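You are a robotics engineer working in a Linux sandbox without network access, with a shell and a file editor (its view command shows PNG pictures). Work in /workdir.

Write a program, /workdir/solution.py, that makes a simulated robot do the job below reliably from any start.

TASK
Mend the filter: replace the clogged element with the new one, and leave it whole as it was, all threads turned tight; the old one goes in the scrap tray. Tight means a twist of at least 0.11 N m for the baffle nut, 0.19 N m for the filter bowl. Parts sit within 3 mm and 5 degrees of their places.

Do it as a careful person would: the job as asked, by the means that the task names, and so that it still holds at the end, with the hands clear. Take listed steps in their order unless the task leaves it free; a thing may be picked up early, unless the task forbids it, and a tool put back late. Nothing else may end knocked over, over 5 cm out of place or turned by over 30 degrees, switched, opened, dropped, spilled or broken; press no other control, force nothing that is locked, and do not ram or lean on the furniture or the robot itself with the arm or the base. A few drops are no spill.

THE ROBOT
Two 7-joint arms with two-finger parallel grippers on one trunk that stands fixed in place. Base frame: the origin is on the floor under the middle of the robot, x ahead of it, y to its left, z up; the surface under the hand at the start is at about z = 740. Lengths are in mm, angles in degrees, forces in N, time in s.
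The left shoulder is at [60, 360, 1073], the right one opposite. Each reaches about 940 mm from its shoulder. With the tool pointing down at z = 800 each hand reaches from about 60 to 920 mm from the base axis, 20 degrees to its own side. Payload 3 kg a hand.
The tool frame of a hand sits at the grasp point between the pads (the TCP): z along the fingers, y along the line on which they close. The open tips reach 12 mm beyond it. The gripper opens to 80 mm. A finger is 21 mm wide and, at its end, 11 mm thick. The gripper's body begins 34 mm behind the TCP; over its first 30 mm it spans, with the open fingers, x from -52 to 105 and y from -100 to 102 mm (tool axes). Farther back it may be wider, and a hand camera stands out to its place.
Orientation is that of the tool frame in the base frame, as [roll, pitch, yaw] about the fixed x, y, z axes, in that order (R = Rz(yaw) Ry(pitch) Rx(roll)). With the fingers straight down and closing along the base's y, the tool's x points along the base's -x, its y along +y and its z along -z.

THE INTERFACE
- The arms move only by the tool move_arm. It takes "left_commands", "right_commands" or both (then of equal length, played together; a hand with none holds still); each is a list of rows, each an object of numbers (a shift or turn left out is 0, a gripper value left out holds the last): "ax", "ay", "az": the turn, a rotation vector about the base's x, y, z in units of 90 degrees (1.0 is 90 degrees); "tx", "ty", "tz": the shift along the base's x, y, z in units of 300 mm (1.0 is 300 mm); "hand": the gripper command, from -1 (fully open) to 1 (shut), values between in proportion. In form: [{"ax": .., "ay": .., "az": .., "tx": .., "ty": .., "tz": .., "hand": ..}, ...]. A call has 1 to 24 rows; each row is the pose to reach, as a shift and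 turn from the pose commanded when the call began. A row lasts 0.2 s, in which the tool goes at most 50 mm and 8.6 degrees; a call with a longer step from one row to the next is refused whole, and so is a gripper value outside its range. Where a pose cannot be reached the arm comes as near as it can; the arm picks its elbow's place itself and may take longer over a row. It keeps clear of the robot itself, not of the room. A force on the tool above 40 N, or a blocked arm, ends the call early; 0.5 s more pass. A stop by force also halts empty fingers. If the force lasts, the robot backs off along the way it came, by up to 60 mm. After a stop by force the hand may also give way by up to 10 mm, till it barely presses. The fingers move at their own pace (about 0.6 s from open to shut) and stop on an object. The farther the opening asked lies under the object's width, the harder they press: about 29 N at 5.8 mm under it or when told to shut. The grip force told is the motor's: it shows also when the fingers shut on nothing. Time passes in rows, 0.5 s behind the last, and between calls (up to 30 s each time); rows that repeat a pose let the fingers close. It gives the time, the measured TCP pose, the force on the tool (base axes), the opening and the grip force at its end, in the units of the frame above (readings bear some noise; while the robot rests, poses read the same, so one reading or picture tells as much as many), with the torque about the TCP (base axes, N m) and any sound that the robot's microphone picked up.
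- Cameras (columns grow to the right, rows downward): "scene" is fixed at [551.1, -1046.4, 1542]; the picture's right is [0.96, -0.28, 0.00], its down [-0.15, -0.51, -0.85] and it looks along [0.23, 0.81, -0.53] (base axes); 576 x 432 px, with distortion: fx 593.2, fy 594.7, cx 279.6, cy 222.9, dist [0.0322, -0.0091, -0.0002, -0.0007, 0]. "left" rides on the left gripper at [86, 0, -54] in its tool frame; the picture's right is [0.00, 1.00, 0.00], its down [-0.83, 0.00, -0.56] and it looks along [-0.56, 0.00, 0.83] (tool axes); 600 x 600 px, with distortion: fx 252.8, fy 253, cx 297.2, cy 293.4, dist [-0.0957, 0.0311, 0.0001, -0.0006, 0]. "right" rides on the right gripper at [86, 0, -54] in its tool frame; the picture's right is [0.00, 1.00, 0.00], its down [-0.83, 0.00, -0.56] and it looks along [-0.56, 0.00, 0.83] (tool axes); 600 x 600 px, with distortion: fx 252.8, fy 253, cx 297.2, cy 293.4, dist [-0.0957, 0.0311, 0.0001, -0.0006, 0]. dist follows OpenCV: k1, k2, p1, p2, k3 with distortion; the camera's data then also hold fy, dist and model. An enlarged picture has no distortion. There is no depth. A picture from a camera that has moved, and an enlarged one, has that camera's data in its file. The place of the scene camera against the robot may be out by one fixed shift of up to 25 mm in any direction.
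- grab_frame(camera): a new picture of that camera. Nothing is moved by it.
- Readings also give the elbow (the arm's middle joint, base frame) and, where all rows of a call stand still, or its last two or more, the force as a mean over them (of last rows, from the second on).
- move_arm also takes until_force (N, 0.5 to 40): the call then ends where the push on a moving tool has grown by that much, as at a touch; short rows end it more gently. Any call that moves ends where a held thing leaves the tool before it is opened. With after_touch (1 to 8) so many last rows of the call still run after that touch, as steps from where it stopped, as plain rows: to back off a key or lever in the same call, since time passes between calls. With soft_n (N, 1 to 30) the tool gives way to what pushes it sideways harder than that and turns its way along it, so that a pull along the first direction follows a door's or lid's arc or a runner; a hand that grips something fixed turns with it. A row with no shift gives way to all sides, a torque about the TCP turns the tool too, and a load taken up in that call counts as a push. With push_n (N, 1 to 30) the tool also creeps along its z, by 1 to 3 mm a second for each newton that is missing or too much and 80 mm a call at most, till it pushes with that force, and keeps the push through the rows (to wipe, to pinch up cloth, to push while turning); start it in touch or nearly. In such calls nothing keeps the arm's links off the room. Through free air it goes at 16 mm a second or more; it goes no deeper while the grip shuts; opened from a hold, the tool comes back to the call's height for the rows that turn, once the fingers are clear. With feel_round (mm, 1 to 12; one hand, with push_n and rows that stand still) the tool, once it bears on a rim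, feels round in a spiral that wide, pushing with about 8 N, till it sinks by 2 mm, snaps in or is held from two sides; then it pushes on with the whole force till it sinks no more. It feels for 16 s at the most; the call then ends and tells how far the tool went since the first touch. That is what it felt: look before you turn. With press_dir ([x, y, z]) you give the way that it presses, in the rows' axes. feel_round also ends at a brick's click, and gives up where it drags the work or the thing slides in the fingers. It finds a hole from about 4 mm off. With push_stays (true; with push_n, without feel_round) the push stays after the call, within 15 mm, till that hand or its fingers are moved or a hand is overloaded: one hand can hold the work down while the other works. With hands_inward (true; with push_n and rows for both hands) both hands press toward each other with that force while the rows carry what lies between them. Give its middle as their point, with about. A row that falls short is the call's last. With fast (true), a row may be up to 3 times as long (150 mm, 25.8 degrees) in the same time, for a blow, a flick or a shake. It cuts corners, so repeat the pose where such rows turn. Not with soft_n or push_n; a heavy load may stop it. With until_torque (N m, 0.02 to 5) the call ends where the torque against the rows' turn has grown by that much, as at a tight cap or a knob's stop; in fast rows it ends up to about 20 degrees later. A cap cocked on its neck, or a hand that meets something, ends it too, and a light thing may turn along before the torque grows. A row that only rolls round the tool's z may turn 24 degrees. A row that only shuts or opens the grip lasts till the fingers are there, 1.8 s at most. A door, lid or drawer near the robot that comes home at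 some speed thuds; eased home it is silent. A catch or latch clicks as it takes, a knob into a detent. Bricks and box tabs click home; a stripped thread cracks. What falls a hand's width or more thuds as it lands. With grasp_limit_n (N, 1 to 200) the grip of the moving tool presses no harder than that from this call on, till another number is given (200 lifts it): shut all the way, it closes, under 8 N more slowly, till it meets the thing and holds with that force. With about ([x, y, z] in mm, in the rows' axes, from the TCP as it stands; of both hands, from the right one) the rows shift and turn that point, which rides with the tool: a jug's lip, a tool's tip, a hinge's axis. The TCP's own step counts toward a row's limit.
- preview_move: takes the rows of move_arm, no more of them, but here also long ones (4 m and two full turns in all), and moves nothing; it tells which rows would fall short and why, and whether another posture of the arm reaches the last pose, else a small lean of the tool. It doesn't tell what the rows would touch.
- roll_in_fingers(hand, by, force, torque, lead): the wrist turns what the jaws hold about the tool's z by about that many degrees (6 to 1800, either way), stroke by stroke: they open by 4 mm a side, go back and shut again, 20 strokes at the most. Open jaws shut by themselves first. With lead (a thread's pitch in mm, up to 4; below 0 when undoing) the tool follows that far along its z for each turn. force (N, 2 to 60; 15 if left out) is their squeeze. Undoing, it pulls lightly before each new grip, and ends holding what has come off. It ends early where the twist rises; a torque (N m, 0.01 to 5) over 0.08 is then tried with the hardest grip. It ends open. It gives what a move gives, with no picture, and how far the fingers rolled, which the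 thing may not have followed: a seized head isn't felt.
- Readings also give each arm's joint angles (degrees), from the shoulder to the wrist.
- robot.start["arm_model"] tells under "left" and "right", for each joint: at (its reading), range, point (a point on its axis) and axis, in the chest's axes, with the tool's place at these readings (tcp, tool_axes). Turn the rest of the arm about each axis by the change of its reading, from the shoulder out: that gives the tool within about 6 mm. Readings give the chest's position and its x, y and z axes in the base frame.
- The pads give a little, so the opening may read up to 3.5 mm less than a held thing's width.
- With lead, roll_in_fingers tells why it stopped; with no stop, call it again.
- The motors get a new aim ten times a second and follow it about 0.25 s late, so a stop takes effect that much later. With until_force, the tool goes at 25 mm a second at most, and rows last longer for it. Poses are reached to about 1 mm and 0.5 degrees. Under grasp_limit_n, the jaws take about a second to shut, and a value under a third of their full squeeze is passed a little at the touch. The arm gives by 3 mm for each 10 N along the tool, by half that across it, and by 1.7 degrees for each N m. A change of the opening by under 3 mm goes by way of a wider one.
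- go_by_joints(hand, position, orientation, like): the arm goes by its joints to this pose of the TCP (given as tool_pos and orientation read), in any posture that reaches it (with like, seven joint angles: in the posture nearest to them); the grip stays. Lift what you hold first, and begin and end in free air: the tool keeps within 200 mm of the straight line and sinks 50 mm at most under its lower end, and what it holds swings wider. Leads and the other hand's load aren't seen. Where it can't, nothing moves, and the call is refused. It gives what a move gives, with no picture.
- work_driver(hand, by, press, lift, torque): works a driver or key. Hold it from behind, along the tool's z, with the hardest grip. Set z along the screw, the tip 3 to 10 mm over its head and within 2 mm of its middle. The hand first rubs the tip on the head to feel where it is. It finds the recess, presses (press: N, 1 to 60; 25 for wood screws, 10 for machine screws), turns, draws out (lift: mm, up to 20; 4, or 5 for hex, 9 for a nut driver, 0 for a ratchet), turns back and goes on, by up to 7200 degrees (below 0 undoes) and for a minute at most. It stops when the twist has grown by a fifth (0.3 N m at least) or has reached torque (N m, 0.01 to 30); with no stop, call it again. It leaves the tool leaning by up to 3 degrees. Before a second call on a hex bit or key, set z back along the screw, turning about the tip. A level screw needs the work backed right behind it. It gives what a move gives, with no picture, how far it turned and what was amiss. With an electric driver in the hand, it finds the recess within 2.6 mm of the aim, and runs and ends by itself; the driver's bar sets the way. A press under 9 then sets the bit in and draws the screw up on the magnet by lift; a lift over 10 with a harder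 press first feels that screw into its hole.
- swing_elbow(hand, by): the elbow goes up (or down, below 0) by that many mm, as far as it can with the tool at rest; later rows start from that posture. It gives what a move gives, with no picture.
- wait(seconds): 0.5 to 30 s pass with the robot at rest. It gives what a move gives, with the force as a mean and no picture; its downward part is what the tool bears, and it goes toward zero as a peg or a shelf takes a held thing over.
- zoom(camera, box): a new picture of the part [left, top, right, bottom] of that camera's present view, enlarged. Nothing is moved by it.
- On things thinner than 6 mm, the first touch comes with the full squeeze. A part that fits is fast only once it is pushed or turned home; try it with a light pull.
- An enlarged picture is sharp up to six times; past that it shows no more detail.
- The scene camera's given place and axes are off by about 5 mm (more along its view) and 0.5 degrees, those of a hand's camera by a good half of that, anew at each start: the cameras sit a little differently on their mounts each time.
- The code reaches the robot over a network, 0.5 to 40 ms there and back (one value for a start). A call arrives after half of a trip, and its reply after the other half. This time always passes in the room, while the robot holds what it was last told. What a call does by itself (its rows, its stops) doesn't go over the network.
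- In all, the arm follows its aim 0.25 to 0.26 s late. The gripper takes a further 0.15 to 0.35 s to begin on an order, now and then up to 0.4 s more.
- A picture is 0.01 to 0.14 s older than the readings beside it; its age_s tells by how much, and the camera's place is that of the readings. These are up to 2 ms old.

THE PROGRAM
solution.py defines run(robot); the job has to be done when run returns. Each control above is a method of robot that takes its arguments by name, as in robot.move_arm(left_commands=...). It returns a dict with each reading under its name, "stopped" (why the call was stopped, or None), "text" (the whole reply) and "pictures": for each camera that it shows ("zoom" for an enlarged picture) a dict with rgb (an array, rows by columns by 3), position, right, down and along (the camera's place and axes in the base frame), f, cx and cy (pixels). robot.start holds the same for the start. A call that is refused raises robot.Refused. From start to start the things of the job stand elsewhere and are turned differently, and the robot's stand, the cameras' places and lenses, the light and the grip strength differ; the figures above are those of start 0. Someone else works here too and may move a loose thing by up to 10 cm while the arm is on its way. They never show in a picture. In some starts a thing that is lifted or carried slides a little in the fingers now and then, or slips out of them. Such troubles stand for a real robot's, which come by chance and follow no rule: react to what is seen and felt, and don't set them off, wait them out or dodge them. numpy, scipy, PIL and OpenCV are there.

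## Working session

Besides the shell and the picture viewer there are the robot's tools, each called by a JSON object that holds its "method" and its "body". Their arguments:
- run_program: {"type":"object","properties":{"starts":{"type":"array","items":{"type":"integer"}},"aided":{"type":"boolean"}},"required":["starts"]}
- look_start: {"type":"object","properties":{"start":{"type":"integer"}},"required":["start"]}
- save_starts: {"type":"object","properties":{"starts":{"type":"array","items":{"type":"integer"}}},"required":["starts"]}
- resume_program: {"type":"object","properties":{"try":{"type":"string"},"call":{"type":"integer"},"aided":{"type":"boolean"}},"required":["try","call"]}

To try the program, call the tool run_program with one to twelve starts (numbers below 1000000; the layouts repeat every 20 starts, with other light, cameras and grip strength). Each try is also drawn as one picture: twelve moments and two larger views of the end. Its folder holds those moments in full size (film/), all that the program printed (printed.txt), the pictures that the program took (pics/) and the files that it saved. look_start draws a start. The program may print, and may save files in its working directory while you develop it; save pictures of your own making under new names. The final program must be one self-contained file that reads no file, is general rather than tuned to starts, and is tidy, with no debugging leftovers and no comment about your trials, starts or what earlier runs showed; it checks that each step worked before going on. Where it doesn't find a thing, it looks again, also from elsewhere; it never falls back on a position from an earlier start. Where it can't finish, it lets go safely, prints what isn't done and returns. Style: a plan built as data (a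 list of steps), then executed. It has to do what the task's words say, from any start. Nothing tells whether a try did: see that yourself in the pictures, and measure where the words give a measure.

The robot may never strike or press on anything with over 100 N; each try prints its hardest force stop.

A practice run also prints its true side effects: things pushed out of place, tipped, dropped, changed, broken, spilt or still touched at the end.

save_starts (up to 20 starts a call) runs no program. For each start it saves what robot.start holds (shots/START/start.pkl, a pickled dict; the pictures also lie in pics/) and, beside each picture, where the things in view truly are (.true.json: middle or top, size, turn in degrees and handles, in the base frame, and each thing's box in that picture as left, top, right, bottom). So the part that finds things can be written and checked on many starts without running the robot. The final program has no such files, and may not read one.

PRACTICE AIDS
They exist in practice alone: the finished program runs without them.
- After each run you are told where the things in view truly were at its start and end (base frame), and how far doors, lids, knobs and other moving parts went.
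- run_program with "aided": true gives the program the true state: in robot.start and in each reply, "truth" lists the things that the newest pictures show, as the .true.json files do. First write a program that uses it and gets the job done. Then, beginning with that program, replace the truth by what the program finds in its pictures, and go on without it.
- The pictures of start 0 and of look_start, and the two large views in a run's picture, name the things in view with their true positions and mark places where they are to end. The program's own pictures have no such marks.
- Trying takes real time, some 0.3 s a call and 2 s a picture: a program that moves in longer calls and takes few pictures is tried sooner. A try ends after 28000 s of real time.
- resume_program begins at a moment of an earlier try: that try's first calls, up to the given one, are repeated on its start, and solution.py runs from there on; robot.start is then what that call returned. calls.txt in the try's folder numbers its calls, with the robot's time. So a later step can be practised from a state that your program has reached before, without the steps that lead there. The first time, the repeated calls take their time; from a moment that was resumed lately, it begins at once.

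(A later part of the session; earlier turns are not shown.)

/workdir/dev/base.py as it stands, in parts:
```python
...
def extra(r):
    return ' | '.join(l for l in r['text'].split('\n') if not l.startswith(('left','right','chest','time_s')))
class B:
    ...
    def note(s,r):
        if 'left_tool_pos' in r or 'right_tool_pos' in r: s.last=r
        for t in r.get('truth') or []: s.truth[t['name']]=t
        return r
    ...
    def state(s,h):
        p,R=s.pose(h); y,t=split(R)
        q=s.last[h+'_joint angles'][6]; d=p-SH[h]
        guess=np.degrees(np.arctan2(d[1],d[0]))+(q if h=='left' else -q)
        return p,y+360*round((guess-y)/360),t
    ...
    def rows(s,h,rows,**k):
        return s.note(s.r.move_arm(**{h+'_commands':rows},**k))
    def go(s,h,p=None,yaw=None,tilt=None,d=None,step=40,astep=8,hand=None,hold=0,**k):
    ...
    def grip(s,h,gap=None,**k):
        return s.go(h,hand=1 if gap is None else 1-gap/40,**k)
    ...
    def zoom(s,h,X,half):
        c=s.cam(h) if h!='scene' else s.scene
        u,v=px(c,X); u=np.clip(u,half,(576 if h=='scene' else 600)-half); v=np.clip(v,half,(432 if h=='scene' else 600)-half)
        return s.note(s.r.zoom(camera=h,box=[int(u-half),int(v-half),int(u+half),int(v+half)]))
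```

View /workdir/pics/z.png

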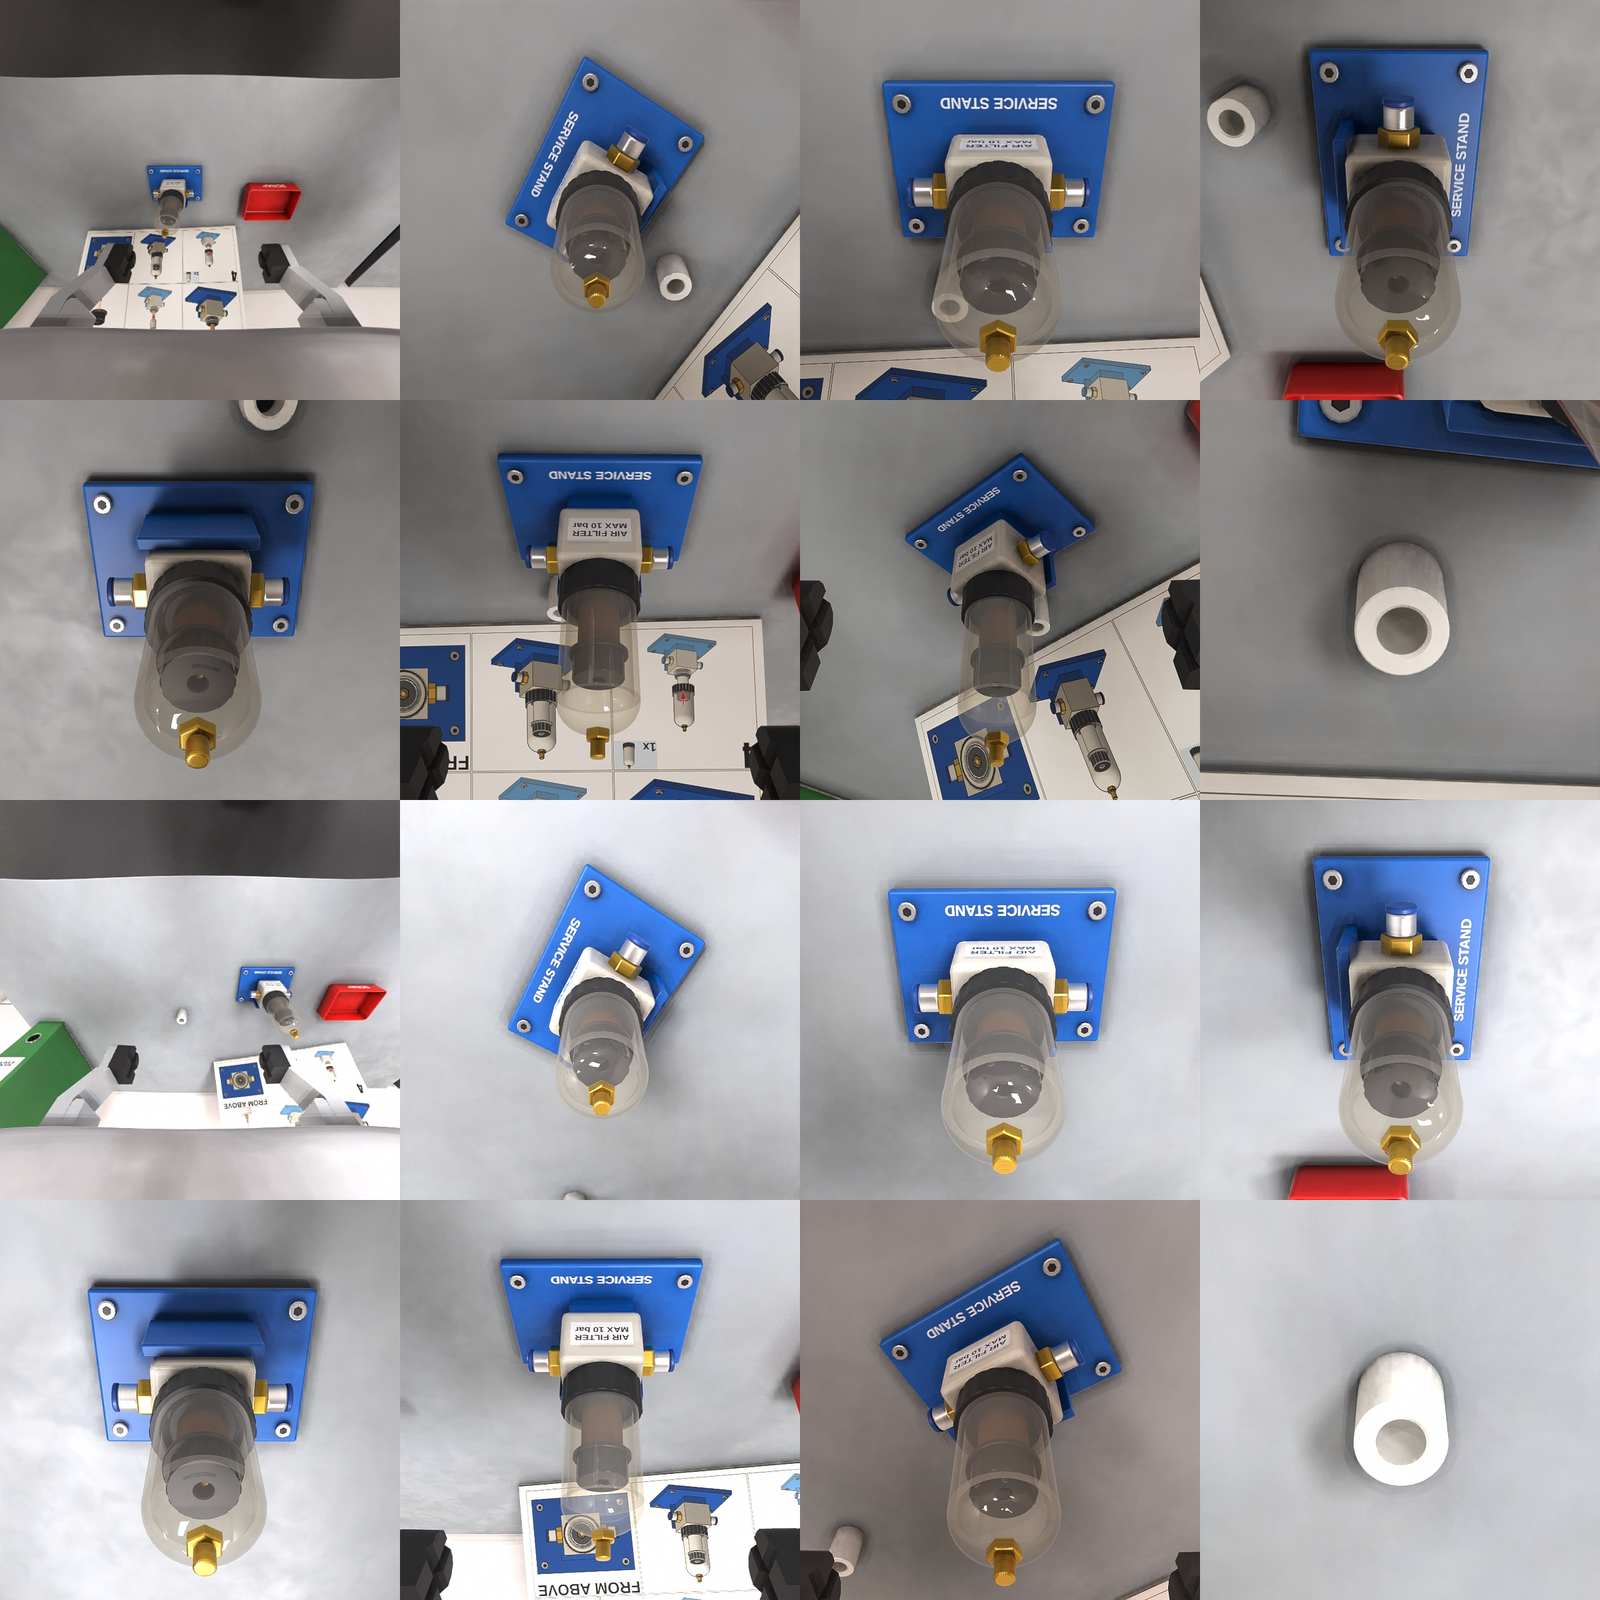

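```bash
cd /workdir; cat > dev/e6.py <<'EOF'
import pickle
LOG=open('log.txt','w')
def tq(b,h,n=1):
    return np.mean([b.last[h+'_wrist_torque'][2]]+[b.note(b.r.wait(seconds=.5))[h+'_wrist_torque'][2] for i in range(n-1)])
def curve(b,h,steps,tag):
    s=tag+': '
    for a in steps:
        r=b.rows(h,[dict(az=a/90)]); s+='%.1f:%.2f%s '%(b.state(h)[1],b.last[h+'_wrist_torque'][2],extra(r)[:60])
    print(s,file=LOG,flush=True)
def run(robot):
    b=B(robot); out=[]
    c=np.array(b.truth['filter bowl']['centre'])
    h='right'
    if c[1]==-100:
        b.go(h,[600,-200,1000],0,(0,0)); b.grip(h,30)
        b.go('left',[600,100,1030],-90,(0,0)); b.go('left',[600,50,1050],-90,(-56,0))
        for yaw in (0,90,-60,180):
            b.go(h,yaw=yaw,astep=20)
            r=b.zoom('left',[600,-200,1080],150)
            out.append(dict(pic=r['pictures']['zoom'],pos=b.last[h+'_tool_pos'],ori=b.last[h+'_orientation']))
        pickle.dump(out,open('views.pkl','wb'))
        return
    def undo(z,dia,lead,n):
        for i in range(n):
            b.go(h,[c[0],c[1],z],-70,(0,0),astep=20 if i else 8); b.grip(h)
            b.go(h,[c[0],c[1],z+lead*.75],200,astep=20); z+=lead*.75
            if i<n-1: b.grip(h,dia+10)
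    b.go(h,[c[0],c[1],930],60,(0,0))
    if c[1]==-150:
        b.go(h,[c[0],c[1],871],step=10); b.grip(h)
        curve(b,h,[1]*4+[5]*16,'bowl loosen')
        curve(b,h,[-5]*15+[-1]*15+[-2]*25,'bowl tighten')
        curve(b,h,[1]*15,'bowl loosen')
    else:
        undo(871,42,1.5,5); b.go(h,d=[0,0,75]); b.go(h,[640,-400,950],0,(0,0)); b.go(h,[640,-400,825]); b.go(h,d=[0,0,-25],step=3,until_force=4); b.grip(h,80); b.go(h,d=[0,0,110])
        b.go(h,[c[0],c[1],900],60,(0,0)); b.go(h,[c[0],c[1],865],step=10); b.grip(h)
        curve(b,h,[1]*4+[3]*10,'nut loosen')
        curve(b,h,[-3]*7+[-1]*20+[-2]*25,'nut tighten')
        curve(b,h,[1]*15,'nut loosen')
    b.grip(h,70); b.go(h,d=[0,0,60])
EOF
cat dev/base.py dev/e6.py > solution.py
```

```text
(no output)
```

{"method": "run_program", "body": {"starts": [0,3,1], "aided": true}}

```text
start 0: the program ran to its end; ended at 17 s after 12 calls; force stops 0; side effects: none; picture: runs/010_start0/film.png
truly, at the start (base frame, mm): new element middle [836.0, -291.0, 756.0], turned 19.0 degrees; baffle nut middle [765.0, -100.0, 856.0], turned -90.0 degrees; filter bowl middle [765.0, -100.0, 852.0], turned -90.0 degrees; clogged element middle [765.0, -100.0, 832.0], turned -90.0 degrees; scrap tray top [805.0, 120.0, 744.0], turned -90.0 degrees
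truly, at the end (base frame, mm): new element middle [836.0, -291.0, 756.0], turned 19.0 degrees; baffle nut middle [765.0, -100.0, 856.0], turned -90.0 degrees; filter bowl middle [765.0, -100.0, 852.0], turned -90.0 degrees; clogged element middle [765.0, -100.0, 832.0], turned -90.0 degrees; scrap tray top [805.0, 120.0, 744.0], turned -90.0 degrees; scrap tray middle [805.0, 120.0, 757.0], turned -90.0 degrees

start 3: the program ran to its end; ended at 74 s after 95 calls; force stops 0; side effects: none; picture: runs/010_start3/film.png
truly, at the start (base frame, mm): new element middle [767.0, -306.0, 756.0], turned -76.0 degrees; baffle nut middle [765.0, -150.0, 856.0], turned -90.0 degrees; filter bowl middle [765.0, -150.0, 852.0], turned -90.0 degrees; clogged element middle [765.0, -150.0, 832.0], turned -90.0 degrees; scrap tray top [805.0, 70.0, 744.0], turned -90.0 degrees
truly, at the end (base frame, mm): new element middle [767.0, -306.0, 756.0], turned -76.0 degrees; baffle nut middle [765.0, -150.0, 856.0], turned -90.0 degrees; filter bowl middle [765.0, -150.0, 852.0], turned -83.0 degrees; clogged element middle [765.0, -150.0, 832.0], turned -90.0 degrees; scrap tray top [805.0, 70.0, 744.0], turned -90.0 degrees; scrap tray middle [805.0, 70.0, 757.0], turned -90.0 degrees; leaflet middle [1050.0, -156.0, 873.0], turned -91.0 degrees

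start 1: the program ran to its end; ended at 131 s after 113 calls; force stops 0; side effects: none; picture: runs/010_start1/film.png
truly, at the start (base frame, mm): new element middle [847.0, -281.0, 756.0], turned -88.0 degrees; baffle nut middle [765.0, -250.0, 856.0], turned -90.0 degrees; filter bowl middle [765.0, -250.0, 852.0], turned -90.0 degrees; clogged element middle [765.0, -250.0, 832.0], turned -90.0 degrees; scrap tray top [805.0, -30.0, 744.0], turned -90.0 degrees
truly, at the end (base frame, mm): new element middle [847.0, -281.0, 756.0], turned -88.0 degrees; baffle nut middle [765.0, -250.0, 856.0], turned -114.0 degrees; filter bowl middle [638.0, -400.0, 790.0], turned -19.0 degrees; clogged element middle [765.0, -250.0, 832.0], turned -90.0 degrees; scrap tray top [805.0, -30.0, 744.0], turned -90.0 degrees; leaflet middle [1003.0, -302.0, 873.0], turned -86.0 degrees; scrap tray middle [805.0, -30.0, 757.0], turned -90.0 degrees
```

```bash
cd /workdir; cat runs/010_start[13]/log.txt; python3 - <<'EOF'
import pickle,numpy as np,cv2
from PIL import Image
from scipy.spatial.transform import Rotation as Rot
V=pickle.load(open('runs/010_start0/views.pkl','rb'))
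ims=[]
for v,ax in zip(V[:2],(0,1)):
    p=v['pic']; M=Rot.from_euler('xyz',v['ori'],degrees=True).as_matrix()
    a,z=np.meshgrid(np.arange(-130,130,1/3),np.arange(-230,30,1/3))
    X=np.array(v['pos'])+a[...,None]*M[:,ax]+z[...,None]*M[:,2]-p['position']
    u=p['cx']+p['f']*(X@p['right'])/(X@p['along']); w=p['cy']+p['f']*(X@p['down'])/(X@p['along'])
    im=cv2.remap(p['rgb'],u.astype('f4'),w.astype('f4'),cv2.INTER_LINEAR)
    for k in range(-120,130,20):
        cv2.line(im,((k+130)*3,0),((k+130)*3,780),(255,0,0) if k==0 else (0,160,255),1); cv2.putText(im,str(k),((k+130)*3+2,775),0,.45,(255,0,0))
    for k in range(-220,30,20):
        cv2.line(im,(0,(k+230)*3),(780,(k+230)*3),(255,0,0) if k==0 else (0,160,255),1); cv2.putText(im,str(k),(2,(k+230)*3-2),0,.45,(255,0,0))
    ims.append(im)
Image.fromarray(np.hstack(ims)).save('pics/z.png')
EOF
```

```text
nut loosen: 60.6:-0.07 61.5:-0.12 62.6:-0.12 63.6:-0.10 66.5:-0.07 69.7:-0.03 72.6:-0.01 75.9:-0.02 78.6:-0.03 81.8:-0.03 84.8:0.02 87.8:-0.02 90.7:-0.01 93.7:0.01 
nut tighten: 91.0:0.02 87.9:-0.03 84.9:0.02 81.7:0.00 79.0:-0.01 76.0:-0.01 72.9:0.03 72.0:0.02 71.2:0.03 70.1:0.05 69.2:0.08 68.1:0.08 67.0:0.09 66.1:0.09 65.1:0.12 64.1:0.14 63.2:0.14 62.2:0.10 61.2:0.13 60.2:0.09 58.9:0.09 58.1:0.08 57.3:0.17 56.2:0.20 55.4:0.12 54.0:0.14 53.3:0.17 51.3:0.20 49.2:0.21 47.3:0.27 45.2:0.17 43.2:0.23 41.4:0.12 39.1:0.15 37.3:0.08 35.3:0.23 33.4:0.32 31.5:0.25 29.3:0.36 27.6:0.38 25.4:0.48 23.3:0.45 21.8:0.48 19.6:0.44 17.8:0.50 15.6:0.42 13.6:0.32 11.6:0.44 9.5:0.36 7.4:0.40 5.4:0.35 3.1:0.18 
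nut loosen: 3.2:-0.25 4.2:-0.33 5.1:-0.24 6.3:-0.09 7.2:-0.23 8.3:-0.25 9.5:-0.09 10.3:-0.26 11.4:-0.27 12.3:-0.18 13.5:-0.09 14.5:-0.01 15.4:-0.01 16.5:-0.13 17.5:-0.10 
bowl loosen: 60.6:-0.19 61.9:-0.10 62.5:-0.23 63.3:-0.37 68.4:-0.29 73.7:-0.27 78.9:-0.18 83.9:-0.10 88.9:-0.04 94.0:-0.03 99.1:0.00 103.9:-0.06 109.2:0.00 113.8:0.01 118.8:-0.03 124.1:-0.03 129.0:0.01 133.9:-0.03 138.8:0.02 143.9:0.01 
bowl tighten: 139.1:0.03 134.1:0.04 129.2:0.07 124.2:0.02 119.1:0.01 114.1:0.03 109.1:0.02 104.2:0.04 99.1:0.04 94.0:0.01 89.3:-0.02 84.2:0.10 79.5:0.14 74.4:0.16 69.7:0.35 68.7:0.33 67.6:0.36 66.6:0.27 65.6:0.33 64.7:0.35 63.7:0.35 62.7:0.41 62.6:0.83 61.3:0.66 60.2:0.65 59.3:0.63 58.1:0.62 57.1:0.57 56.0:0.53 54.8:0.51 52.8:0.45 50.9:0.39 48.8:0.36 46.6:0.27 44.4:0.24 42.4:0.17 40.5:0.43 39.1:0.57 37.2:0.73 35.3:0.64 33.0:0.58 31.0:0.55 29.0:0.52 26.8:0.46 24.6:0.44 22.5:0.32 20.5:0.32 18.4:0.23 16.3:0.12 14.6:0.37 13.1:0.67 11.3:0.74 9.2:0.67 7.2:0.61 4.8:0.56 
bowl loosen: 4.9:0.08 5.3:-0.30 6.4:-0.25 7.4:-0.23 8.5:-0.13 9.6:-0.19 10.9:-0.14 11.3:-0.36 12.3:-0.30 13.4:-0.35 14.4:-0.34 15.3:-0.34 16.3:-0.29 17.2:-0.33 18.5:-0.33 
```

View /workdir/pics/z.png

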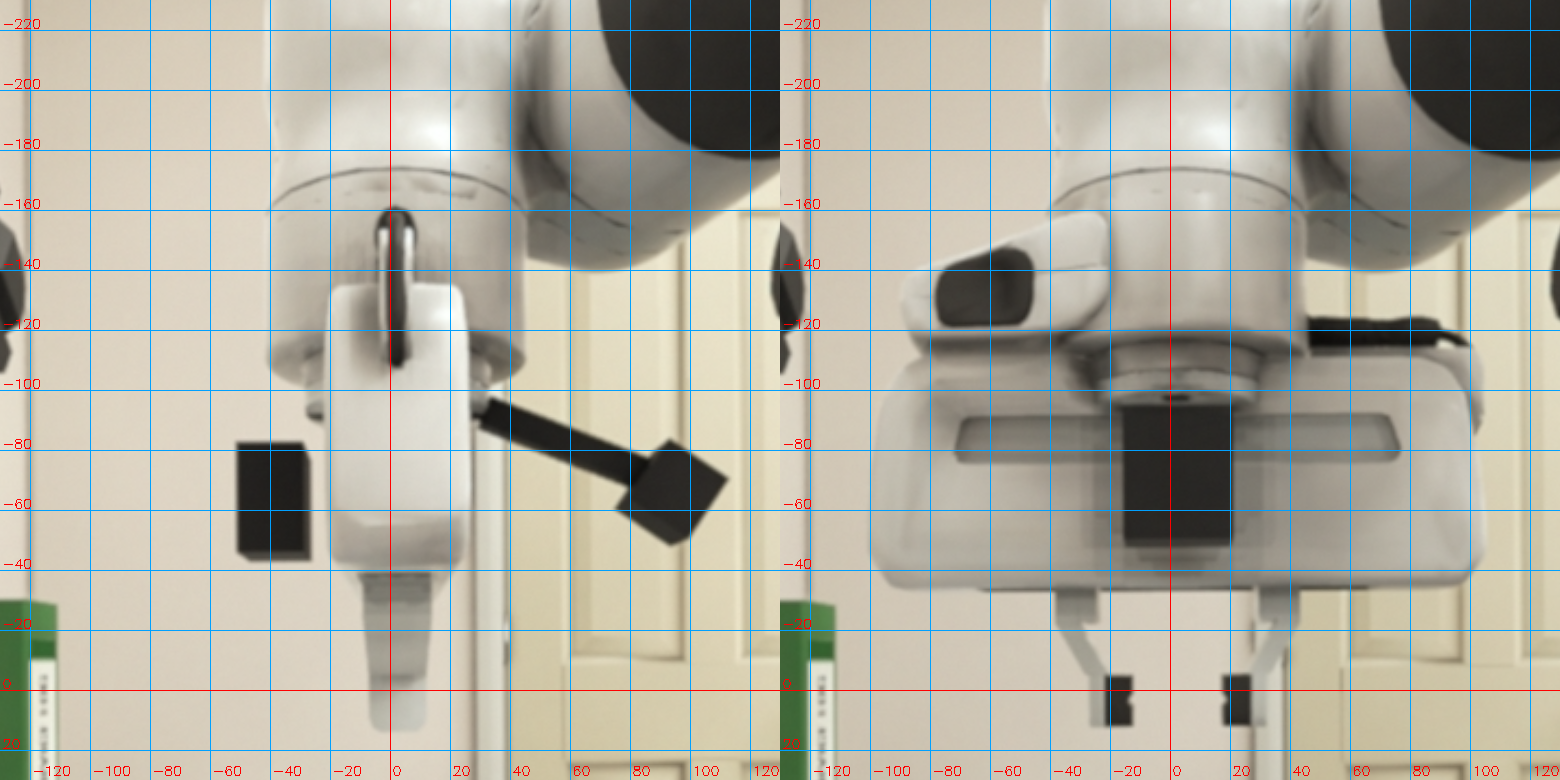

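```bash
cd /workdir
cat > dev/t1.py <<'EOF'
import pickle,numpy as np,cv2,glob
from scipy.spatial.transform import Rotation as Rot
from scipy.optimize import least_squares
def proj(p,X,d=np.zeros(6)):
    A=np.array([p['right'],p['down'],p['along']])
    q=((X-p['position'])@A.T-d[:3])@Rot.from_rotvec(d[3:],degrees=True).as_matrix()
    return np.stack([p['cx']+p['f']*q[...,0]/q[...,2],p['cy']+p['f']*q[...,1]/q[...,2]],-1)
def ortho(p,c,half,res,z):
    g=np.arange(-half,half+res/2,res); X=np.stack(np.broadcast_arrays(c[0]+g[:,None],c[1]+g[None],z),-1)
    uv=proj(p,X).astype('f4'); return cv2.remap(p['rgb'].astype('f4'),uv[...,0],uv[...,1],cv2.INTER_LINEAR),g
def screw(p,c,z=751):
    im,g=ortho(p,c,14,.2,z); I=im[...,0]
    t=np.arange(-30,31)*.2; r=np.hypot(t[:,None],t[None]); T=((r>2.5)&(r<5)).astype('f4')
    m=cv2.matchTemplate(I,cv2.GaussianBlur(T,(0,0),1.5),cv2.TM_CCOEFF_NORMED); i,j=np.unravel_index(m.argmax(),m.shape)
    q=np.array([g[i+30],g[j+30]])
    for k in range(3):
        r=np.hypot(g[:,None]-q[0],g[None]-q[1]); hi=np.median(I[(r>3.2)&(r<4)]); lo=np.median(I[r<1.5])
        w=np.clip(((hi-I)/(hi-lo+1e-6)-.25)*2,0,1)*(r<3.5); q=np.array([(w*g[:,None]).sum(),(w*g[None]).sum()])/(w.sum()+1e-9)
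    return proj(p,np.r_[c[:2]+q,z]),m.max(),c[:2]+q,im
S=np.array([[-1,-1],[-1,1],[1,1],[1,-1]])
tiles=[]
for f in sorted(glob.glob('runs/009*/views.pkl')):
    V=pickle.load(open(f,'rb')); c=np.array(V[0]['truth']['filter bowl']['centre'])
    C=[v for v in V if v['tag']=='calib'][:5]; obs=[]; sc=[]
    for v in C:
        row=[]
        for s in S:
            uv,m,q,im=screw(v['pic'],c[:2]+s*[35,50]); sc.append(round(float(m),2)); row.append(im)
            if m>.7: obs.append((v['pic'],s,uv))
        if len(tiles)<10: tiles.append(np.hstack(row))
    def res(x):
        R=Rot.from_euler('z',x[9],degrees=True).as_matrix()
        return np.concatenate([proj(p,x[6:9]+R@np.r_[s*x[10:12],0],x[:6])-uv for p,s,uv in obs])
    r=least_squares(res,np.r_[np.zeros(6),c[:2],751,0,35,50],loss='soft_l1',f_scale=.5)
    print(f[9:16],len(obs),'cam',r.x[:6].round(2),'stand',(r.x[6:8]-c[:2]).round(2),r.x[8:].round(2),'rms %.2f max %.2f'%(r.fun.std(),abs(r.fun).max()), 'min',sorted(sc)[:5])
cv2.imwrite('pics/z.png',np.hstack([np.vstack(tiles[:5]),np.vstack(tiles[5:])])[...,::-1])
EOF
python3 dev/t1.py
```

```text
start1/ 16 cam [ 1.98  0.9  -3.45  0.01 -0.53  1.03] stand [0.25 0.33] [751.41  -1.21  35.27  50.43] rms 0.18 max 0.37 min [0.34, 0.38, 0.41, 0.64, 0.77]
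start13 14 cam [ 0.41  1.66 -7.53 -0.21 -0.03  0.45] stand [0.54 0.17] [ 7.5266e+02 -3.4000e-01  3.5230e+01  5.0310e+01] rms 0.22 max 0.54 min [0.17, 0.41, 0.44, 0.48, 0.48]
start15 16 cam [ 1.42 -1.84 -6.54 -0.05 -0.52  0.54] stand [-0.19 -0.  ] [ 7.5011e+02 -6.3000e-01  3.5540e+01  5.0760e+01] rms 0.33 max 0.93 min [0.36, 0.37, 0.52, 0.58, 0.76]
start17 16 cam [ 2.37 -6.76  6.47 -0.16 -0.56  0.54] stand [0.76 0.85] [750.93  -0.84  34.47  49.14] rms 0.41 max 1.08 min [0.17, 0.27, 0.33, 0.49, 0.75]
start18 16 cam [ 0.34 -0.36 -0.34  0.1   0.14 -0.6 ] stand [ 0.77 -0.2 ] [7.5151e+02 4.4000e-01 3.5090e+01 5.0140e+01] rms 0.17 max 0.36 min [0.23, 0.41, 0.55, 0.56, 0.82]
start2/ 15 cam [ 2.6   1.47  0.67 -0.02 -0.26 -0.24] stand [-0.33  1.02] [ 7.514e+02 -5.000e-02  3.456e+01  4.940e+01] rms 0.11 max 0.28 min [0.19, 0.39, 0.47, 0.52, 0.57]
start4/ 16 cam [-2.06 -0.14  2.56 -0.22 -0.44 -0.19] stand [1.16 0.69] [ 7.5123e+02 -7.0000e-02  3.4810e+01  4.9750e+01] rms 0.20 max 0.38 min [0.23, 0.29, 0.4, 0.42, 0.75]
start8/ 15 cam [-1.6   2.1  -3.01  0.26 -0.08  0.51] stand [-0.42 -1.08] [ 7.522e+02 -2.800e-01  3.519e+01  5.032e+01] rms 0.13 max 0.34 min [0.23, 0.34, 0.44, 0.44, 0.67][ WARN:0@3.840] global loadsave.cpp:1063 imwrite_ Unsupported depth image for selected encoder is fallbacked to CV_8U.
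```

```bash
cd /workdir; python3 - <<'EOF'
s=open('dev/t1.py').read()
s=s.replace("def proj(p,X,d=np.zeros(6)):","def proj(p,X,d=np.zeros(7)):").replace("d[3:],deg","d[3:6],deg").replace("p['f']*q","p['f']*(1+d[6]/100)*q")
s=s.replace("x[6:9]+R@np.r_[s*x[10:12],0],x[:6])","x[6:9]+R@np.r_[s*[35,50],0],np.r_[x[:6],x[10]])").replace("751,0,35,50]","751,0,0]")
s=s.replace("import pickle,numpy as np,cv2,glob","import pickle,numpy as np,cv2,glob\nnp.set_printoptions(suppress=True)").replace(", 'min',sorted(sc)[:5])",",C[0]['hand'],V[0]['pic']['f'],V[1]['pic']['f'])")
s=s[:s.index("cv2.imwrite")]
open('dev/t1.py','w').write(s)
EOF
python3 dev/t1.py
```

```text
start1/ 16 cam [ 1.84  0.07 -0.23 -0.01 -0.51  1.03] stand [0.27 0.32] [751.05  -1.21  -0.36] rms 0.19 max 0.37 right 252.8 252.8
start13 14 cam [ 0.59  1.66 -6.83 -0.09 -0.09  0.52] stand [0.55 0.15] [752.45  -0.43   0.51] rms 0.22 max 0.54 right 252.8 252.8
start15 16 cam [ 1.34 -2.01 -3.78  0.18 -0.5   0.52] stand [-0.19 -0.01] [749.68  -0.6    0.68] rms 0.36 max 1.17 right 252.8 252.8
start17 16 cam [ 1.91 -5.16 -1.31 -0.11 -0.42  0.47] stand [0.73 0.85] [751.62  -0.73   1.35] rms 0.42 max 1.12 left 252.8 252.8
start18 16 cam [ 0.42 -0.49  0.31  0.12  0.12 -0.57] stand [ 0.77 -0.21] [751.44   0.4    0.05] rms 0.17 max 0.33 right 252.8 252.8
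start2/ 15 cam [ 2.85  1.91 -2.04 -0.17 -0.33 -0.14] stand [-0.33  1.01] [751.85  -0.18  -0.39] rms 0.14 max 0.30 left 252.8 252.8
start4/ 16 cam [-2.03 -0.09  1.81 -0.31 -0.45 -0.2 ] stand [1.16 0.68] [751.4   -0.07  -0.33] rms 0.20 max 0.39 left 252.8 252.8
start8/ 15 cam [-1.73  1.61 -1.13  0.27 -0.04  0.47] stand [-0.42 -1.08] [752.01  -0.23  -0.08] rms 0.15 max 0.36 left 252.8 252.8
```

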